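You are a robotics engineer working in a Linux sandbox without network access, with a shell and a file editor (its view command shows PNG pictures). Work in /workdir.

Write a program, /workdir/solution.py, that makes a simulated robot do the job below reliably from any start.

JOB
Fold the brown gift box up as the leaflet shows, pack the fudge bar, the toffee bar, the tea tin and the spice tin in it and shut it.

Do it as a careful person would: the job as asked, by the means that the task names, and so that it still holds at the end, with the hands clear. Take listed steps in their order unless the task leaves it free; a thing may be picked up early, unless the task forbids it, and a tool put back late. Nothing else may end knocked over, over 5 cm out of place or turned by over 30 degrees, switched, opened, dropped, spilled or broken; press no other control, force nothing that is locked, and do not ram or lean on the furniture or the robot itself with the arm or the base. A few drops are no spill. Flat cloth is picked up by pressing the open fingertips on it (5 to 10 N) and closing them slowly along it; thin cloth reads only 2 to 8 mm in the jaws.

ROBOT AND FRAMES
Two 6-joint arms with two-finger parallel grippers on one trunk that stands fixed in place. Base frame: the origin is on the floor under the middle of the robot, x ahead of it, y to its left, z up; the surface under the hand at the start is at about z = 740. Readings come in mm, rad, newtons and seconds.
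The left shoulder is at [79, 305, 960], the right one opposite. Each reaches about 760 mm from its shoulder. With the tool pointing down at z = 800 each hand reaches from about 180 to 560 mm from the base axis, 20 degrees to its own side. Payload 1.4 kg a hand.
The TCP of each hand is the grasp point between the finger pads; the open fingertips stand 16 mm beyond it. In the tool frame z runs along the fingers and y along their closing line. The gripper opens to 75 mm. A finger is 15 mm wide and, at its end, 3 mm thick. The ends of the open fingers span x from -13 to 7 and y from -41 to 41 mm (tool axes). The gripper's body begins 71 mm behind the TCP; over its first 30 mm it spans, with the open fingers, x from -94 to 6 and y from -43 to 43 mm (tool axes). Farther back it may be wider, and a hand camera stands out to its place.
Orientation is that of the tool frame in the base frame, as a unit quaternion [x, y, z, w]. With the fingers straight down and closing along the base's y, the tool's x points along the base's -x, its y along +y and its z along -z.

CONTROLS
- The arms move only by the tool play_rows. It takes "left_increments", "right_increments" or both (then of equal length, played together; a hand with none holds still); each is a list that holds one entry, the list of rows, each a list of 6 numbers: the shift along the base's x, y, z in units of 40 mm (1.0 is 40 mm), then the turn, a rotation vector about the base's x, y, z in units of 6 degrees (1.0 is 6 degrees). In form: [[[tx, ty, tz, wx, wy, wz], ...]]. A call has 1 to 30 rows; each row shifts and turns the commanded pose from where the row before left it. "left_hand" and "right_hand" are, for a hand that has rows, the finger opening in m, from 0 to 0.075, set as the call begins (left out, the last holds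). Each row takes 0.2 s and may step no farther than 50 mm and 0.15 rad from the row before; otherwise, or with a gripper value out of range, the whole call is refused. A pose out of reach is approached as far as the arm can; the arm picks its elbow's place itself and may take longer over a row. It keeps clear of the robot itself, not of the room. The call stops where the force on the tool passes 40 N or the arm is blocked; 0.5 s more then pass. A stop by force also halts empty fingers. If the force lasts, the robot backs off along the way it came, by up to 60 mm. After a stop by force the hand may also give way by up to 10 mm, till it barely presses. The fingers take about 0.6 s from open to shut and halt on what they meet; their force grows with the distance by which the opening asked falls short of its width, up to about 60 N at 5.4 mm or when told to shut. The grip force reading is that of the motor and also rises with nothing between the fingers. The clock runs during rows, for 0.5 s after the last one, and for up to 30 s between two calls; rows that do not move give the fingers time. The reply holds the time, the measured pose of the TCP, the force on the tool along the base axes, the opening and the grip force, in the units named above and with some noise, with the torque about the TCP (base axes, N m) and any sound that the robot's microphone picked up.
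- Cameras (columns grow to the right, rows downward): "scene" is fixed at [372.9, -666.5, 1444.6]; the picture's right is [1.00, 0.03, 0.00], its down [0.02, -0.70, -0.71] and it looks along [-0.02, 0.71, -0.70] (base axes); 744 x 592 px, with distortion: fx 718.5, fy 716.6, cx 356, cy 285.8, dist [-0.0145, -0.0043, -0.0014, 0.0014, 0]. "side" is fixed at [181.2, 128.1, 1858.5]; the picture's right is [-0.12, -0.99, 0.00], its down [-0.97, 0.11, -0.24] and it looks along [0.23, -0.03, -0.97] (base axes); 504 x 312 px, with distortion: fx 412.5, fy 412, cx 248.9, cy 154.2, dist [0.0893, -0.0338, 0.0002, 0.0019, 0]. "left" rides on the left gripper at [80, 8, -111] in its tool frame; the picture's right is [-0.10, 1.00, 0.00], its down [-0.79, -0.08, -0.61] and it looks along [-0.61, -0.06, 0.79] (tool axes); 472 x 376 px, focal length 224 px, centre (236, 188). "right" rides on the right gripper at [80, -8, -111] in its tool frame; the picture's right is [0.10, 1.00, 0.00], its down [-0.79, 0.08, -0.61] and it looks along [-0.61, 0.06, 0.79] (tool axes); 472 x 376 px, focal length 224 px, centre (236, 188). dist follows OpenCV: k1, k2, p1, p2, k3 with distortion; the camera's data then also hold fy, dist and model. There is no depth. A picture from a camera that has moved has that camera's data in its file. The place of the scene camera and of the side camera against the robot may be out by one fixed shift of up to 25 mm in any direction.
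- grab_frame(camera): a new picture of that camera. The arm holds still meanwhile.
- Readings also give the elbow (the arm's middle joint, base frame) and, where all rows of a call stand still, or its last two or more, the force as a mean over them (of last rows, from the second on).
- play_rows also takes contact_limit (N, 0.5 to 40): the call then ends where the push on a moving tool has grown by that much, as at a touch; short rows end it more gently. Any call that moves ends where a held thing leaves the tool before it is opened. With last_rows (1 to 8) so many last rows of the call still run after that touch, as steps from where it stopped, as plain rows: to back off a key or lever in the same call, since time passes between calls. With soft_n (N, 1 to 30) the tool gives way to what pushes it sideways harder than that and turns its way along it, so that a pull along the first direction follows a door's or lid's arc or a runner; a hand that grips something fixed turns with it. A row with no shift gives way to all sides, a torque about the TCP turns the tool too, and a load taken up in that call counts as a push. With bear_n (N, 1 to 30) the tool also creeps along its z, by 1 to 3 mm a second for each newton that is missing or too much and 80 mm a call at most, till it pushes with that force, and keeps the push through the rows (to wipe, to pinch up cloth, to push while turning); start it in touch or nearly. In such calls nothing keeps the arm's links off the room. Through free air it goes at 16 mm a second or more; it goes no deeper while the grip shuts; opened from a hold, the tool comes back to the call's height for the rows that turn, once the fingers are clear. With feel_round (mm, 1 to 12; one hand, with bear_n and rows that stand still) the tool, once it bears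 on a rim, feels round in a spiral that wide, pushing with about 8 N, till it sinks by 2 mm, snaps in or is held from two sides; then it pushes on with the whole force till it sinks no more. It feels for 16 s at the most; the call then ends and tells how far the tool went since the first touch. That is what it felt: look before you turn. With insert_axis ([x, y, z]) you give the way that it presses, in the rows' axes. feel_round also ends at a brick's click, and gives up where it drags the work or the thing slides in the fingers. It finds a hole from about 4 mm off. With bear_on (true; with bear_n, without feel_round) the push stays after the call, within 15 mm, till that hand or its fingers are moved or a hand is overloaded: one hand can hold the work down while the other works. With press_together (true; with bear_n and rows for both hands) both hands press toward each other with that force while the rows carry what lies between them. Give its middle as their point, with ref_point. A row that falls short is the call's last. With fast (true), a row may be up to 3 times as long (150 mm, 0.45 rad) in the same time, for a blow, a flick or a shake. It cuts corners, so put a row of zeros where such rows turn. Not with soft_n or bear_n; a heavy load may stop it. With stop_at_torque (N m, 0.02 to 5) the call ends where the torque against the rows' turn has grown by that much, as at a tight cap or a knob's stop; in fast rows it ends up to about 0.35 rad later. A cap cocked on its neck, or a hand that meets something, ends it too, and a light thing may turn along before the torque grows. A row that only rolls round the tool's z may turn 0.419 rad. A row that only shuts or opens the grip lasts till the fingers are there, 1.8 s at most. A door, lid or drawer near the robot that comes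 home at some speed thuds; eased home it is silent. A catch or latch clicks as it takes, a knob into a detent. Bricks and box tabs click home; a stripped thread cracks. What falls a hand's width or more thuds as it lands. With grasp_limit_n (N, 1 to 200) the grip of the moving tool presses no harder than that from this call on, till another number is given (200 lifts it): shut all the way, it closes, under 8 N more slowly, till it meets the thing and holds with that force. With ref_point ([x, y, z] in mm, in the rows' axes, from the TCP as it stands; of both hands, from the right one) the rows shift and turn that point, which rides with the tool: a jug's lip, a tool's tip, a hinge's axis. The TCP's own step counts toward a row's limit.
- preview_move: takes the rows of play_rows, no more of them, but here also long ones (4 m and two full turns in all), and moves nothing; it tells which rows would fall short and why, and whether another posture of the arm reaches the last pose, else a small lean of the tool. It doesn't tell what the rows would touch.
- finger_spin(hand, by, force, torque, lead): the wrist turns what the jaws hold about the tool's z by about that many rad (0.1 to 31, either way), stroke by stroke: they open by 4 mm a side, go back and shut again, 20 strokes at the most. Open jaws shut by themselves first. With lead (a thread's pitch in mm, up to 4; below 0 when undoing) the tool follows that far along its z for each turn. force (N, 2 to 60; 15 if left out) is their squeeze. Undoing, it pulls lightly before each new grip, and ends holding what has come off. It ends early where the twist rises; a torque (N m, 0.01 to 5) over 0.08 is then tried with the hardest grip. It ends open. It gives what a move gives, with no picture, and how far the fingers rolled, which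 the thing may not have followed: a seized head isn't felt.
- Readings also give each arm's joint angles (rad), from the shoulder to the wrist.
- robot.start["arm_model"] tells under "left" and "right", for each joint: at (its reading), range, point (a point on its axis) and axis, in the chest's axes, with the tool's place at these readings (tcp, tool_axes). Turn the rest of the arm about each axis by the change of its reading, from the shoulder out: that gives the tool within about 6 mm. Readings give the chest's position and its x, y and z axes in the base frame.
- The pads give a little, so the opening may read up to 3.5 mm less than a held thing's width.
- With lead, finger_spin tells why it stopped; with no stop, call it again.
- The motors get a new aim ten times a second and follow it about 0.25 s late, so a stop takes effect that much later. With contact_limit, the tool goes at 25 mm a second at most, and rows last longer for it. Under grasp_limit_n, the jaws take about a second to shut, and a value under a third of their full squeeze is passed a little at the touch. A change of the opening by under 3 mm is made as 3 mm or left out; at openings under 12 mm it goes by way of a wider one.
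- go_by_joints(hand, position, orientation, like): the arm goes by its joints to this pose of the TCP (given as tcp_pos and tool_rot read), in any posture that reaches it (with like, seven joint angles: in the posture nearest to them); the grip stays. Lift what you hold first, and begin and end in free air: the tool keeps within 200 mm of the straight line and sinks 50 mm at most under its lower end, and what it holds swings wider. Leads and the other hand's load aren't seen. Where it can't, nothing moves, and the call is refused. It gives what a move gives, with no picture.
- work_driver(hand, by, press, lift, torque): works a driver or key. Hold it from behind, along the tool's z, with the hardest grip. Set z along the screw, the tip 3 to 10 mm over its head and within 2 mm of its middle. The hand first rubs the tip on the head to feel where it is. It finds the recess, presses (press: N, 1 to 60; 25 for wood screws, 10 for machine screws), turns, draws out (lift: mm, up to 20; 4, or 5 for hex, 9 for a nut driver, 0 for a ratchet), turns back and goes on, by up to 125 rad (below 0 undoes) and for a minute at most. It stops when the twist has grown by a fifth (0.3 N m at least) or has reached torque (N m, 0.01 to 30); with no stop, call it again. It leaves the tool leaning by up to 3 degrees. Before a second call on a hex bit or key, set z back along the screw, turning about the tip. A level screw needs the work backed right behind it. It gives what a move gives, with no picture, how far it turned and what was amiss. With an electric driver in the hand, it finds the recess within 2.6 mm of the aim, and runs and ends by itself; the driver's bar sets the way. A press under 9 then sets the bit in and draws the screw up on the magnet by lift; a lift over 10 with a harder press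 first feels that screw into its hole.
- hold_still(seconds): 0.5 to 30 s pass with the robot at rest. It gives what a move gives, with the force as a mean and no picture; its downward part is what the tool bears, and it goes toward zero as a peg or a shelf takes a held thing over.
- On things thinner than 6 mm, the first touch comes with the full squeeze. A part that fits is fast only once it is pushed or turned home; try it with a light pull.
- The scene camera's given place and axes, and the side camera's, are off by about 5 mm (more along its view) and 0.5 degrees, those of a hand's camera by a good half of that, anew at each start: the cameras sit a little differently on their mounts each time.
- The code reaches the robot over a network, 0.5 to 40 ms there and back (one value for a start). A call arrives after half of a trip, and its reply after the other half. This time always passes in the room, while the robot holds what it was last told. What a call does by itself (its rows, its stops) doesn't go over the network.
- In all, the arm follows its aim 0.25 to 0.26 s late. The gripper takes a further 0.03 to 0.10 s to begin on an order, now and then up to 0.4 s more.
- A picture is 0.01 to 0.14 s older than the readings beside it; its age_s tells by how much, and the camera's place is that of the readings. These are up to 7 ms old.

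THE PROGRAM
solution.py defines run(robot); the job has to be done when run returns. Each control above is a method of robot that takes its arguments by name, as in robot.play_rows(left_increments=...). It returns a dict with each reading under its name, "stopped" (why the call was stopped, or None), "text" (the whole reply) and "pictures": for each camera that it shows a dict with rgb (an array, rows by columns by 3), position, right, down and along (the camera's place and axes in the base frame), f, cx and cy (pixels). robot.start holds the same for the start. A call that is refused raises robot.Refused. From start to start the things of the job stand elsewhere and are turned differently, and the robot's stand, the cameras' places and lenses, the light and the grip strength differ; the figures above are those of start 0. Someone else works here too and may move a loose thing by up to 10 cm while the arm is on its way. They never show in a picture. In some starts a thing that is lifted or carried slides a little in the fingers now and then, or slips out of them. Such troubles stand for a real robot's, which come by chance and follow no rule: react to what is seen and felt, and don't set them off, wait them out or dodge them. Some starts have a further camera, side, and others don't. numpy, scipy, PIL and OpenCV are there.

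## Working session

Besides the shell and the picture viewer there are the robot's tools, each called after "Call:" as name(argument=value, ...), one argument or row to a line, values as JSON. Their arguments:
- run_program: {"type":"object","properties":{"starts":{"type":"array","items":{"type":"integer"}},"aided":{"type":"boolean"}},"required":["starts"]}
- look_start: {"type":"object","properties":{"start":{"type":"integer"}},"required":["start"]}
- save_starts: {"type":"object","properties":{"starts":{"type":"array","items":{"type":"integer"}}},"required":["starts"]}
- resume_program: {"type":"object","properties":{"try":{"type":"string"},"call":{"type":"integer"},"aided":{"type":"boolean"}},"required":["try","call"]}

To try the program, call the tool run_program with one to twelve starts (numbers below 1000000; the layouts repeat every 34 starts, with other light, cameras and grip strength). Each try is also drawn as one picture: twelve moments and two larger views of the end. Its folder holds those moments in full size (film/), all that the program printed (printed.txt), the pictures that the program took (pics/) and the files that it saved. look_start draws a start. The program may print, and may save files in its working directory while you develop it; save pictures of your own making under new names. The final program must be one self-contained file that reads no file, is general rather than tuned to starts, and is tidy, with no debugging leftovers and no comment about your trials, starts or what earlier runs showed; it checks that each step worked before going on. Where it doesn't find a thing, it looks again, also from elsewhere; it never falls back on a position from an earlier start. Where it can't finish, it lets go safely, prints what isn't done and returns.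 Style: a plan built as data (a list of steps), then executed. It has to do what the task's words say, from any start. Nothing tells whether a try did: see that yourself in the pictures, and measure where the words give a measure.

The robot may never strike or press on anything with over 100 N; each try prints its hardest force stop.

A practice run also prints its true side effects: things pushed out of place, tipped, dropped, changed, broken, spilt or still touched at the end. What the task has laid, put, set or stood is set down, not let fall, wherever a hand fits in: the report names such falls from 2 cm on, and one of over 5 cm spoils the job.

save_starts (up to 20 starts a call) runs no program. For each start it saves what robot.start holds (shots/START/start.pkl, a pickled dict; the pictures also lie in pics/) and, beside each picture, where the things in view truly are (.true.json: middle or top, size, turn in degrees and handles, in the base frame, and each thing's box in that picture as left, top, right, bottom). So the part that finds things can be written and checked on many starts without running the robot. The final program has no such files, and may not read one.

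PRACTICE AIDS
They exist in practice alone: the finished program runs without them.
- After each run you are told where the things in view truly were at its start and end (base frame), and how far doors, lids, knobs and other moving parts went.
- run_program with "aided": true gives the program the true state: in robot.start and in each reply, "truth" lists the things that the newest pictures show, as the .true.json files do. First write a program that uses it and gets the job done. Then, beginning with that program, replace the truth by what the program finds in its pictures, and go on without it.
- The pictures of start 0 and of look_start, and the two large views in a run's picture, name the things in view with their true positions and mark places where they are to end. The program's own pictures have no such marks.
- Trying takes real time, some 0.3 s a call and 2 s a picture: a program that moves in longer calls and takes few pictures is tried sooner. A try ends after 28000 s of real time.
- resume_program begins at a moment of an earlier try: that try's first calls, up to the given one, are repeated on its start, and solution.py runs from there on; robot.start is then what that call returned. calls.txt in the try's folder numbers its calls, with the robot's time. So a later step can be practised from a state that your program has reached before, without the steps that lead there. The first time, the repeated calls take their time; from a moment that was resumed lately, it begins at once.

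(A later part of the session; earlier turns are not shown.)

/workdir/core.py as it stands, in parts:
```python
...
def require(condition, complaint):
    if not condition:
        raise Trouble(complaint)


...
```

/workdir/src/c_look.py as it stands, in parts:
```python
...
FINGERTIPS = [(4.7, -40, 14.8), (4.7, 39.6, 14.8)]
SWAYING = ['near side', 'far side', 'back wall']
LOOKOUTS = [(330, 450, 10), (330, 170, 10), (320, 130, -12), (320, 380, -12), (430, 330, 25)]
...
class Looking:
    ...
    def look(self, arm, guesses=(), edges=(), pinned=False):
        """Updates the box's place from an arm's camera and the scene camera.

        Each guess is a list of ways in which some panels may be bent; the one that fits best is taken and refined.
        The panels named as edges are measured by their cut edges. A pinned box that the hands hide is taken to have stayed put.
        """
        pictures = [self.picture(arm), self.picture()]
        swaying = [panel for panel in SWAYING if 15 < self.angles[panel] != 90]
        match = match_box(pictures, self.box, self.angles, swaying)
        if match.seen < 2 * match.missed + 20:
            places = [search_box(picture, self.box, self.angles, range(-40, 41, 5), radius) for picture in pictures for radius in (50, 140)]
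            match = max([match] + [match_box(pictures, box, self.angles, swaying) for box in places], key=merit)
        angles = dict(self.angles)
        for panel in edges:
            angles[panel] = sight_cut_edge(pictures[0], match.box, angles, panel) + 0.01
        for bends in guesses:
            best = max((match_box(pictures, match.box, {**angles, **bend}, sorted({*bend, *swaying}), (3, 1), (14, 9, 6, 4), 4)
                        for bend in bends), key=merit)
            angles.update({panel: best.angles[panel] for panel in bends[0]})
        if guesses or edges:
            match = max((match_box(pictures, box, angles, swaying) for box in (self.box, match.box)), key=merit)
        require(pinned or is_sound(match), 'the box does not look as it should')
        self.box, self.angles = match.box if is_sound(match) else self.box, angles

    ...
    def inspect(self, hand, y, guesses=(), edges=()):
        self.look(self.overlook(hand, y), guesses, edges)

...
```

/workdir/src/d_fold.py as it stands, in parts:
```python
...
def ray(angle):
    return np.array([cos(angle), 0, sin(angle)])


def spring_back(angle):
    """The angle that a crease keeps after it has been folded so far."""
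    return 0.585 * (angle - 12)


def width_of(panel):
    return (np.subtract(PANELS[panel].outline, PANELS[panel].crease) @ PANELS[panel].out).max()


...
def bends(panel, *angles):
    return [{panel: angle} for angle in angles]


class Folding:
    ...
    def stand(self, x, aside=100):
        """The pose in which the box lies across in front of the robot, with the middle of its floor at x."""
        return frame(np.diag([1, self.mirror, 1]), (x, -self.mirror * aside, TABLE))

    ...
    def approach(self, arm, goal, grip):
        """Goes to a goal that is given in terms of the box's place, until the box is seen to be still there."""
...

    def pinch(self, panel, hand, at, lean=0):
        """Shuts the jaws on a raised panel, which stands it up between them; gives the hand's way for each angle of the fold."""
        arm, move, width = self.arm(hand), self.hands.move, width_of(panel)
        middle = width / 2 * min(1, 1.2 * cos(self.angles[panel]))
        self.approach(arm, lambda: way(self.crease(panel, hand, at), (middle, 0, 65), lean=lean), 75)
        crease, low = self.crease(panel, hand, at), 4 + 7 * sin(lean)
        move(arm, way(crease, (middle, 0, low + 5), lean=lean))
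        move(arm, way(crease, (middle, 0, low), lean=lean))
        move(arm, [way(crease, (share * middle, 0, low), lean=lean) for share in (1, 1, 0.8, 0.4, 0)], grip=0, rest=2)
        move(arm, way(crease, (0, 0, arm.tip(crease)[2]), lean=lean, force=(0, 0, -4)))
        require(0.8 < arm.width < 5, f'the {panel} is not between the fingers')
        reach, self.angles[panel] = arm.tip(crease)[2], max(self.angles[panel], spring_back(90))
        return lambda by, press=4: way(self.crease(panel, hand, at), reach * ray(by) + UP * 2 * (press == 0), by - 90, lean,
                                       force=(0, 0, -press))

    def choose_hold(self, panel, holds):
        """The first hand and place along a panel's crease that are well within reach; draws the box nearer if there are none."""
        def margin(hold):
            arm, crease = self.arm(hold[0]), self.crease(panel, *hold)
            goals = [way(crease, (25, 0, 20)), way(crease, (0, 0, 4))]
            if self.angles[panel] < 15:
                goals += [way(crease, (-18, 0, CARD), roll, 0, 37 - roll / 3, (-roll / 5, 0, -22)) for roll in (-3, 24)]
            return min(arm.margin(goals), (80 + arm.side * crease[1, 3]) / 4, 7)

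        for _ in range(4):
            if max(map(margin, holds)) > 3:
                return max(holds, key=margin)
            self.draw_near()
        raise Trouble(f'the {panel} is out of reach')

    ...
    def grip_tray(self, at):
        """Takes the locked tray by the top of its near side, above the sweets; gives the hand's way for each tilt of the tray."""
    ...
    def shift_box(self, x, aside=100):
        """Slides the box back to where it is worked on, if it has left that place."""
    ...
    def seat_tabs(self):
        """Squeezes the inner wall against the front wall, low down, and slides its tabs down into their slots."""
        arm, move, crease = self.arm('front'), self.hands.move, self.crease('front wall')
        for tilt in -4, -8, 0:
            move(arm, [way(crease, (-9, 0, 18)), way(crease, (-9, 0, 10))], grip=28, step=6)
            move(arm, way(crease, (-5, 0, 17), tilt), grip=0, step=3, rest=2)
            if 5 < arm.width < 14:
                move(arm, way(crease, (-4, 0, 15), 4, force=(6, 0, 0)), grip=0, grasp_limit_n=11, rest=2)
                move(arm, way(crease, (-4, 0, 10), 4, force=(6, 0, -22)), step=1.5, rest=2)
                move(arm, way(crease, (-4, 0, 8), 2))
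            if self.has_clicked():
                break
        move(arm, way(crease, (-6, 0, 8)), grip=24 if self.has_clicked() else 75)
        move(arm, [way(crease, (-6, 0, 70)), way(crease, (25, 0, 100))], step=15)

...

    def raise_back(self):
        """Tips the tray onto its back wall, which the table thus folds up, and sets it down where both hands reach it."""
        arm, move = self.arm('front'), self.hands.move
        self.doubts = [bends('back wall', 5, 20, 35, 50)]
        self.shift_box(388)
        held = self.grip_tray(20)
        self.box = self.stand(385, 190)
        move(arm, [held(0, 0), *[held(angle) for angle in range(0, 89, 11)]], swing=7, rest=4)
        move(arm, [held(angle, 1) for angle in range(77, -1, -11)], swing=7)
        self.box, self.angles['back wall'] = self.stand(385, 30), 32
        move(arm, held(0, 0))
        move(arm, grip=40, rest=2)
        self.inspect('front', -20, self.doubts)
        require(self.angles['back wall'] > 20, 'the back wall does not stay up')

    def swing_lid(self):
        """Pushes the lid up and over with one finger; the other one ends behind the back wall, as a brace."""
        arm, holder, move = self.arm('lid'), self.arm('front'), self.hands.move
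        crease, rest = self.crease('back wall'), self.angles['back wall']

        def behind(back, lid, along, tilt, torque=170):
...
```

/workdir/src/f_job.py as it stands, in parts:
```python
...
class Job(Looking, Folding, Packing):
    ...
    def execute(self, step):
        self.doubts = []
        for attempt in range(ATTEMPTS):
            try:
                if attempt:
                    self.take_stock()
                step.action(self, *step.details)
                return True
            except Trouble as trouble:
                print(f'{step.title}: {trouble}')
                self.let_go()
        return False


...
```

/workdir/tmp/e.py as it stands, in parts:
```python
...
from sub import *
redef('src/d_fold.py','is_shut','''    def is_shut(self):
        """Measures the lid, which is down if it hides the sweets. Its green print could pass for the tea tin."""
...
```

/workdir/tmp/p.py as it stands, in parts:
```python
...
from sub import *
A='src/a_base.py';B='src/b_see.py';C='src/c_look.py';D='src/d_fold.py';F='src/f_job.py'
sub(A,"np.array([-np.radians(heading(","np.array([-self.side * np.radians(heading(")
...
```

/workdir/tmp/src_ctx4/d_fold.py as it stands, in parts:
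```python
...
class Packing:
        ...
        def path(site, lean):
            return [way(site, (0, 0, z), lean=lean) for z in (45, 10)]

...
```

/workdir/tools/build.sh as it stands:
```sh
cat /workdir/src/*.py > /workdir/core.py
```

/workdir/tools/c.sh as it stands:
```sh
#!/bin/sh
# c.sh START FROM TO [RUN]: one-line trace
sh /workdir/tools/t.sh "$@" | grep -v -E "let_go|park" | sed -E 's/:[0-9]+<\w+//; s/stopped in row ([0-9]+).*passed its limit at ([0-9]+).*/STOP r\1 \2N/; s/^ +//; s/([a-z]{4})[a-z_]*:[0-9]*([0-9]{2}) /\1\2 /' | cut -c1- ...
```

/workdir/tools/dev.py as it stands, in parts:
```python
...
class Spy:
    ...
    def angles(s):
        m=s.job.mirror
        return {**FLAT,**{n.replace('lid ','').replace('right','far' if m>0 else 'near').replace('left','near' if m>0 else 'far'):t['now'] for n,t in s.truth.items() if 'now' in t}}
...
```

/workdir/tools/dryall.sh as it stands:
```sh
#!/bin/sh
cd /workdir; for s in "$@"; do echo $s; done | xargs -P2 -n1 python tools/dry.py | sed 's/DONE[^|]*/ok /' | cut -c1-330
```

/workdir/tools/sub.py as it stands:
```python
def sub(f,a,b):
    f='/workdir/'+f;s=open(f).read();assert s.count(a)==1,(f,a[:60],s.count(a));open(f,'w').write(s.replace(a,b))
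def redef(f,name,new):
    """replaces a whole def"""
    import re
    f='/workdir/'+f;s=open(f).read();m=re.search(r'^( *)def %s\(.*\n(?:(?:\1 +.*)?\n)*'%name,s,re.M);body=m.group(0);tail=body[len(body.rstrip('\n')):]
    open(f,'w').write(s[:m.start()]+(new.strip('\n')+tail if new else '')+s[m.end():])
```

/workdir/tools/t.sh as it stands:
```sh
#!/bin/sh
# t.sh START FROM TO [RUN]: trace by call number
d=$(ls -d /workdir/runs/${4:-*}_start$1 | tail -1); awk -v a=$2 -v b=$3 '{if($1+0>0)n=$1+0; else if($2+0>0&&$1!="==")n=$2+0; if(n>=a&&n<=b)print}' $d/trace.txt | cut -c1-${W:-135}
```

```bash
cd /workdir && export OMP_NUM_THREADS=1 && python - <<'E'
import sys;sys.path.insert(0,'tools')
from sub import *
f='src/d_fold.py'
redef(f,'pinch','''
    def pinch(self, panel, hand, at, lean=0):
        """Shuts the jaws on a raised panel, which stands it up between them; gives the hand's way for each angle of the fold.

        On a shallow panel the fingers point a little inward, so that its edge does not slip off the outer one.
        """
        arm, move, shallow = self.arm(hand), self.hands.move, self.angles[panel] < 35
        edge = width_of(panel) * cos(self.angles[panel])
        middle = edge - 27 if shallow else 0.6 * edge

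        def astride(tilt, height=0, share=1.0):
            low = 4 + 7 * sin(lean) - 30 * sin(share * tilt)
            return way(self.crease(panel, hand, at), (share * middle, 0, low + height), share * tilt, lean)

        tilt = next((t for t in range(-12 * int(shallow), 0, 2) if arm.margin([astride(t, 20), astride(t)]) > 8), 0)
        self.approach(arm, lambda: astride(0, 60), 75)
        move(arm, [astride(tilt, 20), astride(tilt, 5)])
        move(arm, astride(tilt))
        move(arm, [astride(tilt, 0, share) for share in (1, 1, 0.8, 0.4, 0)], grip=0, rest=2)
        crease = self.crease(panel, hand, at)
        for _ in range(3):
            move(arm, way(crease, (0, 0, arm.tip(crease)[2]), lean=lean, force=(0, 0, -4)))
            if arm.width < 3.5:
                break
        require(0.8 < arm.width < 5, f'the {panel} is not between the fingers')
        reach, self.angles[panel] = arm.tip(crease)[2], max(self.angles[panel], spring_back(90))
        return lambda by, press=4: way(self.crease(panel, hand, at), reach * ray(by) + UP * 2 * (press == 0), by - 90, lean,
                                       force=(0, 0, -press))
''')
redef(f,'raise_back','''
    def raise_back(self):
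        """Tips the tray onto its back wall, which the table thus folds up, and sets it down where both hands reach it."""
        arm, move = self.arm('front'), self.hands.move
        self.doubts = [bends('back wall', 5, 20, 35, 50)]
        self.shift_box(388)
        held = self.grip_tray(20)

        def tipped(angle, press):
            self.box = self.stand(385, 100 + 1.7 * angle)
            return held(angle, press)

        move(arm, [tipped(0, 0), *[tipped(angle, 3) for angle in range(11, 89, 11)]], swing=7, rest=4)
        move(arm, [tipped(angle, 1) for angle in range(77, -1, -11)], swing=7)
        self.box, self.angles['back wall'] = self.stand(385, 30), 32
        move(arm, held(0, 0))
        move(arm, grip=40, rest=2)
        self.inspect('front', -20, self.doubts)
        require(self.angles['back wall'] > 20, 'the back wall does not stay up')
''')
sub(f,"force=(6, 0, -22)), step=1.5, rest=2)","force=(6, 0, -22)), step=0.7, rest=2)")
f='src/c_look.py'
sub(f,"SWAYING = ['near side', 'far side', 'back wall']","SWAYING = {'near side': 15, 'far side': 15, 'back wall': 0}")
sub(f,"[panel for panel in SWAYING if 15 < self.angles[panel] != 90]","[panel for panel, least in SWAYING.items() if least < abs(self.angles[panel]) != 90]")
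E
sh tools/c.sh 71 346 356 052; grep -h "FORCE" runs/05[012]_*/sum.txt | cut -c1-110
```

```text
346 roll12 l e0,4,-4 F0,1,1 w50 FW:83|347 roll16 l e-2,-2,-3 F-1,2,-3 w50 FW:90|348 roll17 l e1,6,0 F-3,-1,4 w51 wt:98 iw:59 ns:90|349 seat23 l e0,-3,9 F0,1,5 w28 iw:54|350 seat24 l e0,0,2 F3,0,0 w12 wt:72 iw:102|351 seat26 l e1,1,5 F-2,-3,5 w13 |352 seat27 l e2,-2,-4 F5,-2,1 w9 wt:76 iw:105 STOP r6 66N|!! 354 lock the front wall: the left hand was held up|
```

```bash
cd /workdir && grep -H "STOP" runs/05[012]_*/sum.txt | sed 's/runs.//;s/sum.txt//;s/STOPPED.*passed//;s/(the read.*//' | cut -c1-170; for f in runs/05[012]_*/trace.txt; do grep -E " seat_tab" $f | sed 's/seat_tab:[0-9]* [lr]//;s/^[0-9]* //;s/STOP.*at \([0-9]* N\).*/STOP \1/' | head -5 | tr '\n' '|' | cut -c1-260; echo; done
```

```text
 e-1,3,7 F0,-1,5 w28 iw:55| e-1,0,1 F1,2,2 w10 wt:70 iw:108| e0,-3,3 F-3,2,3 w10 | e2,-2,-7 F1,4,19 w10 wt:80 iw:100 heard: click, click| e-5,-2,-2 F4,1,-2 w24 |

 e-1,-2,9 F-1,2,5 w28 iw:52| e-1,0,3 F4,1,1 w15 wt:79 iw:89| e0,0,5 F1,0,2 w28 wt:83 iw:71| e0,5,-1 F4,-6,1 w9 B:(386,104,0,0) wt:66 iw:114| e0,6,0 F-3,-1,0 w10 wt:75 iw:105|

 e-1,-2,8 F1,-1,6 w28 iw:54| e-1,0,2 F2,2,3 w12 wt:71 iw:103| e-1,3,4 F-2,-3,1 w12 iw:108| e1,0,-4 F0,0,1 w10 wt:82 iw:99 heard: click, click stopped in row 5 (left hand): the force on the tool passed its limit at 44 N (the readings are from after the stop); t

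 e-1,1,7 F0,-1,4 w28 iw:54| e-1,-2,1 F4,0,0 w12 wt:71 iw:103| e-1,-5,4 F-4,2,1 w11 iw:108| e0,-1,-4 F-3,-1,1 w10 wt:81 iw:100 heard: click, click stopped in row 5 (right hand): the force on the tool passed its limit at 40 N (the readings are from after the sto

 e0,-3,7 F1,0,5 w28 iw:55| e0,0,2 F0,0,1 w11 wt:71 iw:104| e1,4,4 F-2,-2,1 w10 iw:109| e2,3,-7 F0,-2,18 w10 wt:81 iw:99 heard: click, click| e-2,1,-2 F3,-2,-2 w24 |

 e-1,0,7 F-3,-2,4 w28 iw:55| e-1,-3,2 F3,2,1 w10 wt:70 iw:107| e0,-6,4 F-3,1,4 w10 iw:110| e2,-6,-6 F2,3,19 w10 wt:80 iw:100 heard: click, click| e-4,-1,-3 F3,1,-2 w24 |

 e-2,-2,7 F0,3,6 w28 B:(378,109,0,0) iw:55| e-2,2,0 F5,-2,0 w10 wt:70 iw:109| e-1,5,1 F-3,0,3 w10 wt:79 iw:101| e0,5,-7 F2,-3,18 w11  heard: click, click| e-4,3,-3 F6,-2,-2 w24 |

 e-1,-2,7 F-1,2,5 w28 iw:54| e-1,1,1 F2,2,2 w12 wt:71 iw:104| e0,5,4 F-3,-1,2 w10 iw:110| e2,4,-7 F1,-3,17 w10 wt:81 iw:100 heard: click, click| e-2,11,-6 F-5,0,2 w19  stopped in row 2 (left hand): the force on the tool passed its limit at 40 N (the readings a


 e0,2,9 F-2,-1,6 w28 iw:53| e0,0,3 F2,-2,2 w14 wt:76 iw:94| e0,1,1 F0,0,2 w28 | e1,-6,-6 F5,4,-4 w9 wt:68 iw:112 ns:88| e1,-6,-4 F-3,0,-1 w10 wt:75 iw:105|

 e-1,0,10 F1,1,6 w28 iw:53| e-1,2,2 F3,2,-1 w14 wt:74 iw:97| e0,4,5 F-1,-4,3 w15 wt:71 iw:100| e2,4,-4 F1,-5,22 w15 iw:106| e-1,4,-6 F-1,1,-3 w12 |

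 e0,1,9 F0,-1,4 w28 iw:54| e0,-1,2 F3,0,1 w12 wt:71 iw:103| e1,-4,5 F-3,2,1 w12 iw:108| e2,-5,-4 F2,5,20 w10 B:(381,-104,0,0) wt:80 iw:101| e1,-4,-4 F6,2,-2 w10 |

 e0,-1,7 F0,2,5 w28 | e0,4,2 F3,-2,2 w9 wt:70 iw:110| e0,6,3 F-1,-1,2 w10 wt:77 iw:103| e2,6,-6 F1,-3,21 w10 wt:80 iw:100| e0,5,-4 F6,-2,-4 w10 |

 e0,-2,9 F0,0,5 w28 iw:54| e0,1,2 F4,-1,2 w11 wt:70 iw:105| e1,5,5 F-1,-3,0 w11 iw:109| e3,5,-6 F1,-3,18 w11 wt:81 iw:99| e0,3,-5 F4,-1,-3 w10 |

 e0,-3,9 F0,1,5 w28 iw:54| e0,0,2 F3,0,0 w12 wt:72 iw:102| e1,1,5 F-2,-3,5 w13 | e2,-2,-4 F5,-2,1 w9 wt:76 iw:105 stopped in row 6 (left hand): the force on the tool passed its limit at 66 N (the readings are from after the stop); the commanded pose is now the

 e0,1,9 F-1,-1,6 w28 iw:54| e0,-2,2 F3,-1,2 w12 wt:71 iw:104| e2,-4,5 F-2,2,4 w13 | e2,-7,-4 F3,3,21 w10 wt:77| e0,-4,-5 F4,1,-3 w10 |
```

```bash
cd /workdir && export OMP_NUM_THREADS=1 && python - <<'E'
import sys;sys.path.insert(0,'tools')
from sub import *
sub('src/d_fold.py',"force=(6, 0, -22)), step=0.7, rest=2)","force=(6, 0, -22)), step=0.5, rest=2)")
sub('src/f_job.py',"except Trouble as trouble:","except (Trouble, self.robot.Refused, ValueError, IndexError, cv2.error) as trouble:")
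E
sh tools/build.sh; cat solution.py; timeout 550 sh tools/dryall.sh 5 7 8 9 | tail -20 | cut -c1-250
```

```text
import sys; sys.path.insert(0,'/workdir/tools')
import dev
def run(robot):dev.go(robot)
7 | ok | 625
5 | ok | 647
9 | ok | 642
8 | ok | 656
```

Call:
run_program(
  starts=[107,109,110,111,112,113,114,116],
  aided=true,
)

```text
start 107: the program ran to its end; ended at 866 s after 583 calls; force stops 0; side effects: none; picture: runs/053_start107/film.png
truly, at the start (base frame, mm): brown gift box middle [489.0, 120.0, 741.0], turned -32.0 degrees; fudge bar middle [473.0, 496.0, 751.0], turned 6.0 degrees; brown gift box inside top [490.0, 122.0, 743.0], turned -32.0 degrees; toffee bar middle [409.0, -186.0, 751.0], turned 97.0 degrees; tea tin middle [424.0, 387.0, 751.0], turned 170.0 degrees; spice tin middle [551.0, -314.0, 751.0], turned 47.0 degrees; brown gift box left side middle [396.0, 178.0, 741.0], turned to -0.0 degrees (shut 90.0, open 0.0); brown gift box inner wall middle [404.0, -17.0, 741.0], turned to -0.0 degrees (shut 90.0, open 0.0); brown gift box left back ear middle [452.0, 267.0, 741.0], turned to 0.0 degrees (shut 90.0, open 0.0); brown gift box wall top middle [419.0, 7.0, 741.0], turned to -0.0 degrees (shut 90.0, open 0.0); brown gift box left front ear middle [341.0, 89.0, 741.0], turned to -0.0 degrees (shut 90.0, open 0.0); brown gift box front wall middle [434.0, 31.0, 741.0], turned to -0.0 degrees (shut 90.0, open 0.0); brown gift box left lid wing middle [515.0, 349.0, 741.0], turned to 0.0 degrees (shut 90.0, open 0.0); brown gift box back wall middle [545.0, 209.0, 741.0], turned to -0.0 degrees (shut 90.0, open 0.0); brown gift box right front ear middle [527.0, -27.0, 741.0], turned to -0.0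 degrees (shut 90.0, open 0.0); brown gift box lid middle [597.0, 294.0, 741.0], turned to 0.0 degrees (shut 90.0, open 0.0)
truly, at the end (base frame, mm): brown gift box middle [382.0, -32.0, 741.0], turned -1.0 degrees; fudge bar middle [417.0, -2.0, 754.0], turned -91.0 degrees; brown gift box inside top [383.0, -30.0, 743.0], turned -1.0 degrees; toffee bar middle [342.0, -62.0, 754.0], turned 89.0 degrees; tea tin middle [346.0, 8.0, 754.0], turned 74.0 degrees; spice tin middle [415.0, -70.0, 754.0], turned 130.0 degrees; brown gift box wall top middle [382.0, -108.0, 793.0], turned to 90.2 degrees (shut 90.0, open 0.0); brown gift box left front ear middle [327.0, -107.0, 767.0], turned to 89.6 degrees (shut 90.0, open 0.0); brown gift box front wall middle [382.0, -111.0, 767.0], turned to 89.4 degrees (shut 90.0, open 0.0); brown gift box lid flap middle [382.0, -99.0, 774.0], turned to 88.0 degrees (shut 90.0, open 0.0); brown gift box inner wall middle [382.0, -104.0, 767.0], turned to 89.0 degrees (shut 90.0, open 0.0); brown gift box right front ear middle [437.0, -108.0, 767.0], turned to 89.6 degrees (shut 90.0, open 0.0); brown gift box left back ear middle [328.0, 45.0, 767.0], turned to 89.5 degrees (shut 90.0, open 0.0); brown gift box back wall middle [383.0, 49.0, 767.0], turned to 87.4 degrees (shut 90.0, open 0.0); brown gift box lid middle [383.0, -24.0, 794.0], turned to 91.6 degrees (shut 90.0, open 0.0); brown gift box left lid wing middle [304.0, -27.0, 774.0], turned to 92.6 degrees (shut 90.0, open 0.0)
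truly, parts that move: brown gift box left side turns from 90 (shut) to 0 (open) degrees: -0 at the start, -0 to 160.9 on the way, 90.4 at the end; brown gift box inner wall turns from 90 (shut) to 0 (open) degrees: -0 at the start, -0 to 110 on the way, 89 at the end; brown gift box left back ear turns from 90 (shut) to 0 (open) degrees: 0 at the start, -77.5 to 171.8 on the way, 89.5 at the end; brown gift box wall top turns from 90 (shut) to 0 (open) degrees: -0 at the start, -0 to 98.1 on the way, 90.2 at the end; brown gift box left front ear turns from 90 (shut) to 0 (open) degrees: -0 at the start, -77.5 to 168.1 on the way, 89.6 at the end; brown gift box front wall turns from 90 (shut) to 0 (open) degrees: -0 at the start, -0.1 to 90.5 on the way, 89.4 at the end; brown gift box left lid wing turns from 90 (shut) to 0 (open) degrees: 0 at the start, 0 to 172 on the way, 92.6 at the end; brown gift box back wall turns from 90 (shut) to 0 (open) degrees: -0 at the start, -1.8 to 90.5 on the way, 87.4 at the end

start 109: the program ran to its end; ended at 882 s after 588 calls; force stops 1, the hardest at 59 N; side effects: none; picture: runs/053_start109/film.png
truly, at the start (base frame, mm): brown gift box middle [481.0, -55.0, 741.0], turned 30.0 degrees; fudge bar middle [610.0, 298.0, 751.0], turned -130.0 degrees; brown gift box inside top [480.0, -53.0, 743.0], turned 30.0 degrees; toffee bar middle [407.0, -373.0, 751.0], turned -20.0 degrees; tea tin middle [431.0, 411.0, 751.0], turned 29.0 degrees; spice tin middle [439.0, -282.0, 751.0], turned -67.0 degrees; brown gift box left lid wing middle [292.0, 76.0, 741.0], turned to 0.0 degrees (shut 90.0, open 0.0); brown gift box lid middle [379.0, 122.0, 741.0], turned to 0.0 degrees (shut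 90.0, open 0.0); brown gift box lid flap middle [332.0, 205.0, 741.0], turned to 0.0 degrees (shut 90.0, open 0.0); brown gift box left back ear middle [334.0, -19.0, 741.0], turned to 0.0 degrees (shut 90.0, open 0.0); brown gift box back wall middle [429.0, 36.0, 741.0], turned to -0.0 degrees (shut 90.0, open 0.0); brown gift box right lid wing middle [464.0, 174.0, 741.0], turned to 0.0 degrees (shut 90.0, open 0.0); brown gift box left side middle [385.0, -109.0, 741.0], turned to -0.0 degrees (shut 90.0, open 0.0); brown gift box left front ear middle [438.0, -200.0, 741.0], turned to -0.0 degrees (shut 90.0, open 0.0); brown gift box right back ear middle [524.0, 90.0, 741.0], turned to 0.0 degrees (shut 90.0, open 0.0); brown gift box front wall middle [533.0, -146.0, 741.0], turned to -0.0 degrees (shut 90.0, open 0.0)
truly, at the end (base frame, mm): brown gift box middle [386.0, -29.0, 741.0], turned 0.0 degrees; fudge bar middle [421.0, 3.0, 754.0], turned 89.0 degrees; brown gift box inside top [386.0, -27.0, 743.0], turned 0.0 degrees; toffee bar middle [348.0, -60.0, 754.0], turned 90.0 degrees; tea tin middle [348.0, 9.0, 754.0], turned -76.0 degrees; spice tin middle [420.0, -66.0, 754.0], turned 28.0 degrees; brown gift box wall top middle [386.0, -105.0, 793.0], turned to 88.7 degrees (shut 90.0, open 0.0); brown gift box left front ear middle [331.0, -105.0, 767.0], turned to 89.6 degrees (shut 90.0, open 0.0); brown gift box front wall middle [386.0, -109.0, 767.0], turned to 89.4 degrees (shut 90.0, open 0.0); brown gift box lid flap middle [386.0, -97.0, 774.0], turned to 88.0 degrees (shut 90.0, open 0.0); brown gift box inner wall middle [386.0, -101.0, 768.0], turned to 90.5 degrees (shut 90.0, open 0.0); brown gift box right front ear middle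 [441.0, -105.0, 767.0], turned to 89.6 degrees (shut 90.0, open 0.0); brown gift box left back ear middle [331.0, 47.0, 767.0], turned to 89.4 degrees (shut 90.0, open 0.0); brown gift box back wall middle [387.0, 51.0, 767.0], turned to 87.5 degrees (shut 90.0, open 0.0); brown gift box lid middle [386.0, -22.0, 794.0], turned to 91.6 degrees (shut 90.0, open 0.0); brown gift box left lid wing middle [308.0, -25.0, 774.0], turned to 92.5 degrees (shut 90.0, open 0.0)
truly, parts that move: brown gift box left lid wing turns from 90 (shut) to 0 (open) degrees: 0 at the start, 0 to 172 on the way, 92.5 at the end; brown gift box lid turns from 90 (shut) to 0 (open) degrees: 0 at the start, -1.7 to 92.1 on the way, 91.6 at the end; brown gift box lid flap turns from 90 (shut) to 0 (open) degrees: 0 at the start, 0 to 134.2 on the way, 88 at the end; brown gift box left back ear turns from 90 (shut) to 0 (open) degrees: 0 at the start, -77.1 to 171.9 on the way, 89.4 at the end; brown gift box back wall turns from 90 (shut) to 0 (open) degrees: -0 at the start, -1.8 to 90.5 on the way, 87.5 at the end; brown gift box right lid wing turns from 90 (shut) to 0 (open) degrees: 0 at the start, 0 to 172 on the way, 93.3 at the end; brown gift box left side turns from 90 (shut) to 0 (open) degrees: -0 at the start, -0 to 160.8 on the way, 89.6 at the end; brown gift box left front ear turns from 90 (shut) to 0 (open) degrees: -0 at the start, -77.2 to 169.8 on the way, 89.6 at the end

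start 110: the program ran to its end; ended at 884 s after 588 calls; force stops 1, the hardest at 40 N; side effects: none; picture: runs/053_start110/film.png
truly, at the start (base frame, mm): brown gift box middle [443.0, 122.0, 741.0], turned 18.0 degrees; fudge bar middle [390.0, 560.0, 751.0], turned 86.0 degrees; brown gift box inside top [442.0, 123.0, 743.0], turned 18.0 degrees; toffee bar middle [482.0, -229.0, 751.0], turned 98.0 degrees; tea tin middle [482.0, 494.0, 751.0], turned 131.0 degrees; spice tin middle [469.0, -140.0, 751.0], turned 117.0 degrees; brown gift box left lid wing middle [285.0, 289.0, 741.0], turned to 0.0 degrees (shut 90.0, open 0.0); brown gift box lid middle [380.0, 316.0, 741.0], turned to 0.0 degrees (shut 90.0, open 0.0); brown gift box left front ear middle [371.0, -12.0, 741.0], turned to -0.0 degrees (shut 90.0, open 0.0); brown gift box left back ear middle [306.0, 187.0, 741.0], turned to 0.0 degrees (shut 90.0, open 0.0); brown gift box lid flap middle [351.0, 406.0, 741.0], turned to 0.0 degrees (shut 90.0, open 0.0); brown gift box back wall middle [410.0, 222.0, 741.0], turned to -0.0 degrees (shut 90.0, open 0.0); brown gift box left side middle [338.0, 88.0, 741.0], turned to -0.0 degrees (shut 90.0, open 0.0); brown gift box right lid wing middle [473.0, 350.0, 741.0], turned to 0.0 degrees (shut 90.0, open 0.0); brown gift box front wall middle [475.0, 22.0, 741.0], turned to -0.0 degrees (shut 90.0, open 0.0); brown gift box right back ear middle [515.0, 255.0, 741.0], turned to 0.0 degrees (shut 90.0, open 0.0)
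truly, at the end (base frame, mm): brown gift box middle [382.0, -36.0, 741.0], turned 0.0 degrees; fudge bar middle [412.0, 1.0, 754.0], turned -90.0 degrees; brown gift box inside top [382.0, -34.0, 743.0], turned 0.0 degrees; toffee bar middle [341.0, -66.0, 754.0], turned 90.0 degrees; tea tin middle [340.0, 9.0, 754.0], turned 20.0 degrees; spice tin middle [413.0, -70.0, 754.0], turned -177.0 degrees; brown gift box wall top middle [382.0, -112.0, 793.0], turned to 88.9 degrees (shut 90.0, open 0.0); brown gift box left front ear middle [327.0, -112.0, 767.0], turned to 89.6 degrees (shut 90.0, open 0.0); brown gift box front wall middle [382.0, -115.0, 767.0], turned to 89.4 degrees (shut 90.0, open 0.0); brown gift box lid flap middle [382.0, -103.0, 774.0], turned to 88.0 degrees (shut 90.0, open 0.0); brown gift box inner wall middle [382.0, -108.0, 767.0], turned to 90.3 degrees (shut 90.0, open 0.0); brown gift box right front ear middle [437.0, -111.0, 767.0], turned to 89.6 degrees (shut 90.0, open 0.0); brown gift box left back ear middle [326.0, 40.0, 767.0], turned to 89.4 degrees (shut 90.0, open 0.0); brown gift box back wall middle [382.0, 45.0, 767.0], turned to 87.5 degrees (shut 90.0, open 0.0); brown gift box lid middle [382.0, -28.0, 794.0], turned to 91.5 degrees (shut 90.0, open 0.0); brown gift box left lid wing middle [305.0, -32.0, 774.0], turned to 99.2 degrees (shut 90.0, open 0.0)
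truly, parts that move: brown gift box left lid wing turns from 90 (shut) to 0 (open) degrees: 0 at the start, 0 to 171.7 on the way, 99.2 at the end; brown gift box lid turns from 90 (shut) to 0 (open) degrees: 0 at the start, -1.1 to 92.1 on the way, 91.5 at the end; brown gift box left front ear turns from 90 (shut) to 0 (open) degrees: -0 at the start, -76.9 to 170.4 on the way, 89.6 at the end; brown gift box left back ear turns from 90 (shut) to 0 (open) degrees: 0 at the start, -76.9 to 167.3 on the way, 89.4 at the end; brown gift box lid flap turns from 90 (shut) to 0 (open) degrees: 0 at the start, 0 to 133.6 on the way, 88 at the end; brown gift box back wall turns from 90 (shut) to 0 (open) degrees: -0 at the start, -1.8 to 90.5 on the way, 87.5 at the end; brown gift box left side turns from 90 (shut) to 0 (open) degrees: -0 at the start, -0 to 160.7 on the way, 89.6 at the end; brown gift box right lid wing turns from 90 (shut) to 0 (open) degrees: 0 at the start, 0 to 172 on the way, 93.6 at the end

start 111: the program ran to its end; ended at 870 s after 575 calls; force stops 1, the hardest at 47 N; side effects: none; picture: runs/053_start111/film.png
truly, at the start (base frame, mm): brown gift box middle [439.0, 117.0, 741.0], turned 164.0 degrees; fudge bar middle [443.0, 497.0, 751.0], turned 90.0 degrees; brown gift box inside top [438.0, 115.0, 743.0], turned 164.0 degrees; toffee bar middle [547.0, -190.0, 751.0], turned -177.0 degrees; tea tin middle [572.0, 417.0, 751.0], turned 175.0 degrees; spice tin middle [453.0, -269.0, 751.0], turned 86.0 degrees; brown gift box right lid wing middle [285.0, -54.0, 741.0], turned to 0.0 degrees (shut 90.0, open 0.0); brown gift box lid middle [381.0, -79.0, 741.0], turned to -0.0 degrees (shut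 90.0, open 0.0); brown gift box lid flap middle [354.0, -170.0, 741.0], turned to 0.0 degrees (shut 90.0, open 0.0); brown gift box right front ear middle [363.0, 248.0, 741.0], turned to -0.0 degrees (shut 90.0, open 0.0); brown gift box right back ear middle [304.0, 48.0, 741.0], turned to 0.0 degrees (shut 90.0, open 0.0); brown gift box back wall middle [409.0, 16.0, 741.0], turned to -0.0 degrees (shut 90.0, open 0.0); brown gift box right side middle [333.0, 148.0, 741.0], turned to -0.0 degrees (shut 90.0, open 0.0); brown gift box left lid wing middle [475.0, -110.0, 741.0], turned to 0.0 degrees (shut 90.0, open 0.0); brown gift box front wall middle [468.0, 217.0, 741.0], turned to -0.0 degrees (shut 90.0, open 0.0); brown gift box wall top middle [476.0, 245.0, 741.0], turned to -0.0 degrees (shut 90.0, open 0.0)
truly, at the end (base frame, mm): brown gift box middle [383.0, 28.0, 741.0], turned -180.0 degrees; toffee bar middle [417.0, -4.0, 754.0], turned -90.0 degrees; tea tin middle [416.0, 64.0, 754.0], turned 79.0 degrees; spice tin middle [346.0, -12.0, 754.0], turned 170.0 degrees; brown gift box wall top middle [383.0, 104.0, 793.0], turned to 89.7 degrees (shut 90.0, open 0.0); brown gift box right front ear middle [328.0, 103.0, 767.0], turned to 89.6 degrees (shut 90.0, open 0.0); brown gift box front wall middle [383.0, 107.0, 767.0], turned to 89.4 degrees (shut 90.0, open 0.0); brown gift box inner wall middle [383.0, 100.0, 767.0], turned to 89.5 degrees (shut 90.0, open 0.0); brown gift box lid flap middle [383.0, 95.0, 773.0], turned to 87.7 degrees (shut 90.0, open 0.0); brown gift box left front ear middle [438.0, 104.0, 767.0], turned to 89.6 degrees (shut 90.0, open 0.0); brown gift box right back ear middle [328.0, -49.0, 767.0], turned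 to 89.5 degrees (shut 90.0, open 0.0); brown gift box back wall middle [383.0, -53.0, 767.0], turned to 87.5 degrees (shut 90.0, open 0.0); brown gift box lid middle [383.0, 20.0, 793.0], turned to 92.0 degrees (shut 90.0, open 0.0); brown gift box left back ear middle [439.0, -48.0, 767.0], turned to 89.4 degrees (shut 90.0, open 0.0); brown gift box right lid wing middle [305.0, 24.0, 774.0], turned to 92.9 degrees (shut 90.0, open 0.0); brown gift box right side middle [299.0, 27.0, 767.0], turned to 90.2 degrees (shut 90.0, open 0.0)
truly, parts that move: brown gift box right lid wing turns from 90 (shut) to 0 (open) degrees: 0 at the start, 0 to 172 on the way, 92.9 at the end; brown gift box lid turns from 90 (shut) to 0 (open) degrees: -0 at the start, -1 to 93.2 on the way, 92 at the end; brown gift box lid flap turns from 90 (shut) to 0 (open) degrees: 0 at the start, 0 to 131 on the way, 87.7 at the end; brown gift box right front ear turns from 90 (shut) to 0 (open) degrees: -0 at the start, -78.1 to 170.4 on the way, 89.6 at the end; brown gift box right back ear turns from 90 (shut) to 0 (open) degrees: 0 at the start, -78 to 170.9 on the way, 89.5 at the end; brown gift box back wall turns from 90 (shut) to 0 (open) degrees: -0 at the start, -1.7 to 90.5 on the way, 87.5 at the end; brown gift box right side turns from 90 (shut) to 0 (open) degrees: -0 at the start, -0 to 161 on the way, 90.2 at the end; brown gift box left lid wing turns from 90 (shut) to 0 (open) degrees: 0 at the start, 0 to 172 on the way, 92.2 at the end

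start 112: the program ran to its end; ended at 817 s after 531 calls; force stops 0; side effects: none; picture: runs/053_start112/film.png
truly, at the start (base frame, mm): brown gift box middle [396.0, 134.0, 741.0], turned 5.0 degrees; fudge bar middle [525.0, 447.0, 751.0], turned -61.0 degrees; brown gift box inside top [396.0, 136.0, 743.0], turned 5.0 degrees; toffee bar middle [386.0, -196.0, 751.0], turned -25.0 degrees; tea tin middle [316.0, 513.0, 751.0], turned -8.0 degrees; spice tin middle [368.0, -387.0, 751.0], turned 88.0 degrees; brown gift box left front ear middle [296.0, 20.0, 741.0], turned to -0.0 degrees (shut 90.0, open 0.0); brown gift box left back ear middle [277.0, 228.0, 741.0], turned to 0.0 degrees (shut 90.0, open 0.0); brown gift box back wall middle [386.0, 239.0, 741.0], turned to -0.0 degrees (shut 90.0, open 0.0); brown gift box left lid wing middle [278.0, 332.0, 741.0], turned to 0.0 degrees (shut 90.0, open 0.0); brown gift box lid middle [377.0, 338.0, 741.0], turned to 0.0 degrees (shut 90.0, open 0.0); brown gift box wall top middle [408.0, 1.0, 741.0], turned to -0.0 degrees (shut 90.0, open 0.0); brown gift box inner wall middle [411.0, -27.0, 741.0], turned to -0.0 degrees (shut 90.0, open 0.0); brown gift box front wall middle [405.0, 30.0, 741.0], turned to -0.0 degrees (shut 90.0, open 0.0); brown gift box left side middle [287.0, 124.0, 741.0], turned to -0.0 degrees (shut 90.0, open 0.0); brown gift box lid flap middle [368.0, 432.0, 741.0], turned to 0.0 degrees (shut 90.0, open 0.0)
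truly, at the end (base frame, mm): brown gift box middle [384.0, -33.0, 741.0], turned 0.0 degrees; fudge bar middle [421.0, 3.0, 754.0], turned -90.0 degrees; brown gift box inside top [384.0, -31.0, 743.0], turned 0.0 degrees; toffee bar middle [348.0, -63.0, 754.0], turned 90.0 degrees; tea tin middle [349.0, 5.0, 754.0], turned -135.0 degrees; spice tin middle [420.0, -70.0, 754.0], turned -162.0 degrees; brown gift box wall top middle [384.0, -109.0, 793.0], turned to 86.3 degrees (shut 90.0, open 0.0); brown gift box left front ear middle [330.0, -109.0, 767.0], turned to 89.6 degrees (shut 90.0, open 0.0); brown gift box front wall middle [384.0, -112.0, 767.0], turned to 89.5 degrees (shut 90.0, open 0.0); brown gift box inner wall middle [384.0, -105.0, 768.0], turned to 92.9 degrees (shut 90.0, open 0.0); brown gift box lid flap middle [384.0, -101.0, 772.0], turned to 87.4 degrees (shut 90.0, open 0.0); brown gift box right front ear middle [439.0, -109.0, 767.0], turned to 89.6 degrees (shut 90.0, open 0.0); brown gift box left back ear middle [330.0, 43.0, 767.0], turned to 89.5 degrees (shut 90.0, open 0.0); brown gift box back wall middle [385.0, 47.0, 767.0], turned to 87.5 degrees (shut 90.0, open 0.0); brown gift box lid middle [385.0, -26.0, 793.0], turned to 92.2 degrees (shut 90.0, open 0.0); brown gift box left lid wing middle [307.0, -29.0, 773.0], turned to 94.7 degrees (shut 90.0, open 0.0)
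truly, parts that move: brown gift box left front ear turns from 90 (shut) to 0 (open) degrees: -0 at the start, -78.1 to 169.5 on the way, 89.6 at the end; brown gift box left back ear turns from 90 (shut) to 0 (open) degrees: 0 at the start, -78.1 to 171 on the way, 89.5 at the end; brown gift box back wall turns from 90 (shut) to 0 (open) degrees: -0 at the start, -1.7 to 90.5 on the way, 87.5 at the end; brown gift box left lid wing turns from 90 (shut) to 0 (open) degrees: 0 at the start, 0 to 172 on the way, 94.7 at the end; brown gift box lid turns from 90 (shut) to 0 (open) degrees: 0 at the start, -0.9 to 92.2 on the way, 92.2 at the end; brown gift box wall top turns from 90 (shut) to 0 (open) degrees: -0 at the start, -0 to 98 on the way, 86.3 at the end; brown gift box inner wall turns from 90 (shut) to 0 (open) degrees: -0 at the start, -0 to 104.8 on the way, 92.9 at the end; brown gift box front wall turns from 90 (shut) to 0 (open) degrees: -0 at the start, -0 to 90.5 on the way, 89.5 at the end

start 113: the program ran to its end; ended at 860 s after 576 calls; force stops 0; side effects: none; picture: runs/053_start113/film.png
truly, at the start (base frame, mm): brown gift box middle [453.0, 37.0, 741.0], turned -153.0 degrees; fudge bar middle [328.0, 367.0, 751.0], turned 136.0 degrees; brown gift box inside top [454.0, 36.0, 743.0], turned -153.0 degrees; toffee bar middle [347.0, -279.0, 751.0], turned -11.0 degrees; tea tin middle [450.0, 433.0, 751.0], turned -53.0 degrees; spice tin middle [282.0, -441.0, 751.0], turned 99.0 degrees; brown gift box right back ear middle [403.0, -105.0, 741.0], turned to 0.0 degrees (shut 90.0, open 0.0); brown gift box right lid wing middle [459.0, -193.0, 741.0], turned to 0.0 degrees (shut 90.0, open 0.0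); brown gift box right side middle [356.0, -12.0, 741.0], turned to -0.0 degrees (shut 90.0, open 0.0); brown gift box right front ear middle [308.0, 81.0, 741.0], turned to -0.0 degrees (shut 90.0, open 0.0); brown gift box back wall middle [501.0, -56.0, 741.0], turned to -0.0 degrees (shut 90.0, open 0.0); brown gift box inner wall middle [380.0, 182.0, 741.0], turned to -0.0 degrees (shut 90.0, open 0.0); brown gift box wall top middle [393.0, 156.0, 741.0], turned to -0.0 degrees (shut 90.0, open 0.0); brown gift box lid middle [546.0, -145.0, 741.0], turned to 0.0 degrees (shut 90.0, open 0.0); brown gift box front wall middle [406.0, 131.0, 741.0], turned to -0.0 degrees (shut 90.0, open 0.0); brown gift box lid flap middle [589.0, -230.0, 741.0], turned to 0.0 degrees (shut 90.0, open 0.0)
truly, at the end (base frame, mm): brown gift box middle [382.0, 32.0, 741.0], turned -180.0 degrees; brown gift box inside top [382.0, 30.0, 743.0], turned -180.0 degrees; toffee bar middle [415.0, -2.0, 754.0], turned 91.0 degrees; tea tin middle [417.0, 68.0, 754.0], turned -156.0 degrees; spice tin middle [344.0, -13.0, 754.0], turned -124.0 degrees; brown gift box wall top middle [381.0, 108.0, 793.0], turned to 89.4 degrees (shut 90.0, open 0.0); brown gift box right front ear middle [327.0, 107.0, 767.0], turned to 89.6 degrees (shut 90.0, open 0.0); brown gift box front wall middle [381.0, 111.0, 767.0], turned to 89.4 degrees (shut 90.0, open 0.0); brown gift box lid flap middle [381.0, 99.0, 774.0], turned to 87.8 degrees (shut 90.0, open 0.0); brown gift box inner wall middle [381.0, 104.0, 767.0], turned to 89.8 degrees (shut 90.0, open 0.0); brown gift box left front ear middle [436.0, 108.0, 767.0], turned to 89.6 degrees (shut 90.0, open 0.0); brown gift box right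 back ear middle [327.0, -45.0, 767.0], turned to 89.5 degrees (shut 90.0, open 0.0); brown gift box back wall middle [382.0, -49.0, 767.0], turned to 87.5 degrees (shut 90.0, open 0.0); brown gift box lid middle [382.0, 24.0, 794.0], turned to 91.7 degrees (shut 90.0, open 0.0); brown gift box right lid wing middle [303.0, 27.0, 774.0], turned to 92.2 degrees (shut 90.0, open 0.0); brown gift box right side middle [298.0, 31.0, 767.0], turned to 90.8 degrees (shut 90.0, open 0.0)
truly, parts that move: brown gift box right back ear turns from 90 (shut) to 0 (open) degrees: 0 at the start, -78.1 to 169.7 on the way, 89.5 at the end; brown gift box right lid wing turns from 90 (shut) to 0 (open) degrees: 0 at the start, 0 to 172 on the way, 92.2 at the end; brown gift box right side turns from 90 (shut) to 0 (open) degrees: -0 at the start, -0 to 161 on the way, 90.8 at the end; brown gift box right front ear turns from 90 (shut) to 0 (open) degrees: -0 at the start, -78.1 to 169.3 on the way, 89.6 at the end; brown gift box back wall turns from 90 (shut) to 0 (open) degrees: -0 at the start, -1.8 to 90.5 on the way, 87.5 at the end; brown gift box inner wall turns from 90 (shut) to 0 (open) degrees: -0 at the start, -0 to 109.7 on the way, 89.8 at the end; brown gift box wall top turns from 90 (shut) to 0 (open) degrees: -0 at the start, -0 to 97.8 on the way, 89.4 at the end; brown gift box lid turns from 90 (shut) to 0 (open) degrees: 0 at the start, -2 to 92.1 on the way, 91.7 at the end

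start 114: the program ran to its end; ended at 338 s after 241 calls; force stops 1, the hardest at 40 N; side effects: giftbox left back ear is still touched; picture: runs/053_start114/film.png
truly, at the start (base frame, mm): brown gift box middle [460.0, 65.0, 741.0], turned 143.0 degrees; fudge bar middle [502.0, 307.0, 751.0], turned 139.0 degrees; brown gift box inside top [459.0, 64.0, 743.0], turned 143.0 degrees; toffee bar middle [712.0, -298.0, 751.0], turned -97.0 degrees; tea tin middle [628.0, 309.0, 751.0], turned -63.0 degrees; spice tin middle [515.0, -340.0, 751.0], turned 26.0 degrees; brown gift box right front ear middle [437.0, 215.0, 741.0], turned to -0.0 degrees (shut 90.0, open 0.0); brown gift box lid flap middle [279.0, -173.0, 741.0], turned to 0.0 degrees (shut 90.0, open 0.0); brown gift box left lid wing middle [413.0, -160.0, 741.0], turned to 0.0 degrees (shut 90.0, open 0.0); brown gift box right side middle [373.0, 132.0, 741.0], turned to -0.0 degrees (shut 90.0, open 0.0)
truly, at the end (base frame, mm): brown gift box middle [175.0, 197.0, 92.0], turned 27.0 degrees; fudge bar middle [427.0, 399.0, 751.0], turned -164.0 degrees; brown gift box inside top [175.0, 195.0, 90.0], turned 27.0 degrees; toffee bar middle [712.0, -298.0, 751.0], turned -97.0 degrees; tea tin middle [628.0, 309.0, 751.0], turned -63.0 degrees; spice tin middle [515.0, -340.0, 751.0], turned 26.0 degrees
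truly, parts that move: brown gift box right front ear turns from 90 (shut) to 0 (open) degrees: -0 at the start, -0.1 to -0 on the way, -0.1 at the end; brown gift box lid flap turns from 90 (shut) to 0 (open) degrees: 0 at the start, 0 to 0 on the way, 0 at the end; brown gift box left lid wing turns from 90 (shut) to 0 (open) degrees: 0 at the start, 0 to 0 on the way, 0 at the end; brown gift box right side turns from 90 (shut) to 0 (open) degrees: -0 at the start, -0 to 119 on the way, 59.2 at the end; brown gift box wall top turns from 90 (shut) to 0 (open) degrees: -0 at the start, -0.1 to -0 on the way, -0 at the end; brown gift box front wall turns from 90 (shut) to 0 (open) degrees: -0 at the start, -0 to 1 on the way, 0.1 at the end; brown gift box inner wall turns from 90 (shut) to 0 (open) degrees: -0 at the start, -0.1 to -0 on the way, 0 at the end; brown gift box right back ear turns from 90 (shut) to 0 (open) degrees: 0 at the start, 0 to 0 on the way, 0 at the end

start 116: the program ran to its end; ended at 840 s after 569 calls; force stops 0; side effects: none; picture: runs/053_start116/film.png
truly, at the start (base frame, mm): brown gift box middle [468.0, -61.0, 741.0], turned 145.0 degrees; fudge bar middle [551.0, 259.0, 751.0], turned -104.0 degrees; brown gift box inside top [467.0, -62.0, 743.0], turned 145.0 degrees; toffee bar middle [445.0, -437.0, 751.0], turned 138.0 degrees; tea tin middle [422.0, 381.0, 751.0], turned -106.0 degrees; spice tin middle [279.0, -388.0, 751.0], turned 41.0 degrees; brown gift box lid middle [351.0, -229.0, 741.0], turned to 0.0 degrees (shut 90.0, open 0.0); brown gift box right lid wing middle [268.0, -175.0, 741.0], turned to 0.0 degrees (shut 90.0, open 0.0); brown gift box lid flap middle [297.0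, -306.0, 741.0], turned to 0.0 degrees (shut 90.0, open 0.0); brown gift box back wall middle [408.0, -147.0, 741.0], turned to -0.0 degrees (shut 90.0, open 0.0); brown gift box right side middle [378.0, 2.0, 741.0], turned to -0.0 degrees (shut 90.0, open 0.0); brown gift box right front ear middle [438.0, 88.0, 741.0], turned to -0.0 degrees (shut 90.0, open 0.0); brown gift box left lid wing middle [431.0, -288.0, 741.0], turned to 0.0 degrees (shut 90.0, open 0.0); brown gift box right back ear middle [319.0, -84.0, 741.0], turned to 0.0 degrees (shut 90.0, open 0.0); brown gift box left back ear middle [498.0, -209.0, 741.0], turned to 0.0 degrees (shut 90.0, open 0.0); brown gift box front wall middle [528.0, 25.0, 741.0], turned to -0.0 degrees (shut 90.0, open 0.0)
truly, at the end (base frame, mm): brown gift box middle [389.0, 30.0, 741.0], turned -180.0 degrees; fudge bar middle [353.0, 63.0, 754.0], turned 90.0 degrees; brown gift box inside top [389.0, 28.0, 743.0], turned -180.0 degrees; toffee bar middle [424.0, -4.0, 754.0], turned -89.0 degrees; tea tin middle [426.0, 69.0, 754.0], turned 155.0 degrees; spice tin middle [352.0, -11.0, 754.0], turned 171.0 degrees; brown gift box wall top middle [389.0, 106.0, 793.0], turned to 89.4 degrees (shut 90.0, open 0.0); brown gift box right front ear middle [334.0, 105.0, 767.0], turned to 89.6 degrees (shut 90.0, open 0.0); brown gift box front wall middle [389.0, 109.0, 767.0], turned to 89.4 degrees (shut 90.0, open 0.0); brown gift box inner wall middle [389.0, 102.0, 767.0], turned to 89.8 degrees (shut 90.0, open 0.0); brown gift box lid flap middle [389.0, 97.0, 773.0], turned to 87.7 degrees (shut 90.0, open 0.0); brown gift box left front ear middle [444.0, 106.0, 767.0], turned to 89.6 degrees (shut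 90.0, open 0.0); brown gift box right back ear middle [335.0, -47.0, 767.0], turned to 89.5 degrees (shut 90.0, open 0.0); brown gift box back wall middle [390.0, -51.0, 767.0], turned to 87.5 degrees (shut 90.0, open 0.0); brown gift box lid middle [389.0, 22.0, 793.0], turned to 92.0 degrees (shut 90.0, open 0.0); brown gift box right lid wing middle [310.0, 25.0, 774.0], turned to 90.9 degrees (shut 90.0, open 0.0)
truly, parts that move: brown gift box lid turns from 90 (shut) to 0 (open) degrees: 0 at the start, -1.7 to 93.4 on the way, 92 at the end; brown gift box right lid wing turns from 90 (shut) to 0 (open) degrees: 0 at the start, 0 to 172 on the way, 90.9 at the end; brown gift box lid flap turns from 90 (shut) to 0 (open) degrees: 0 at the start, 0 to 131.5 on the way, 87.7 at the end; brown gift box back wall turns from 90 (shut) to 0 (open) degrees: -0 at the start, -1.8 to 90.5 on the way, 87.5 at the end; brown gift box right side turns from 90 (shut) to 0 (open) degrees: -0 at the start, -0 to 161.1 on the way, 90.5 at the end; brown gift box right front ear turns from 90 (shut) to 0 (open) degrees: -0 at the start, -78.3 to 169.6 on the way, 89.6 at the end; brown gift box left lid wing turns from 90 (shut) to 0 (open) degrees: 0 at the start, 0 to 172 on the way, 92.4 at the end; brown gift box right back ear turns from 90 (shut) to 0 (open) degrees: 0 at the start, -78.3 to 169 on the way, 89.5 at the end
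```

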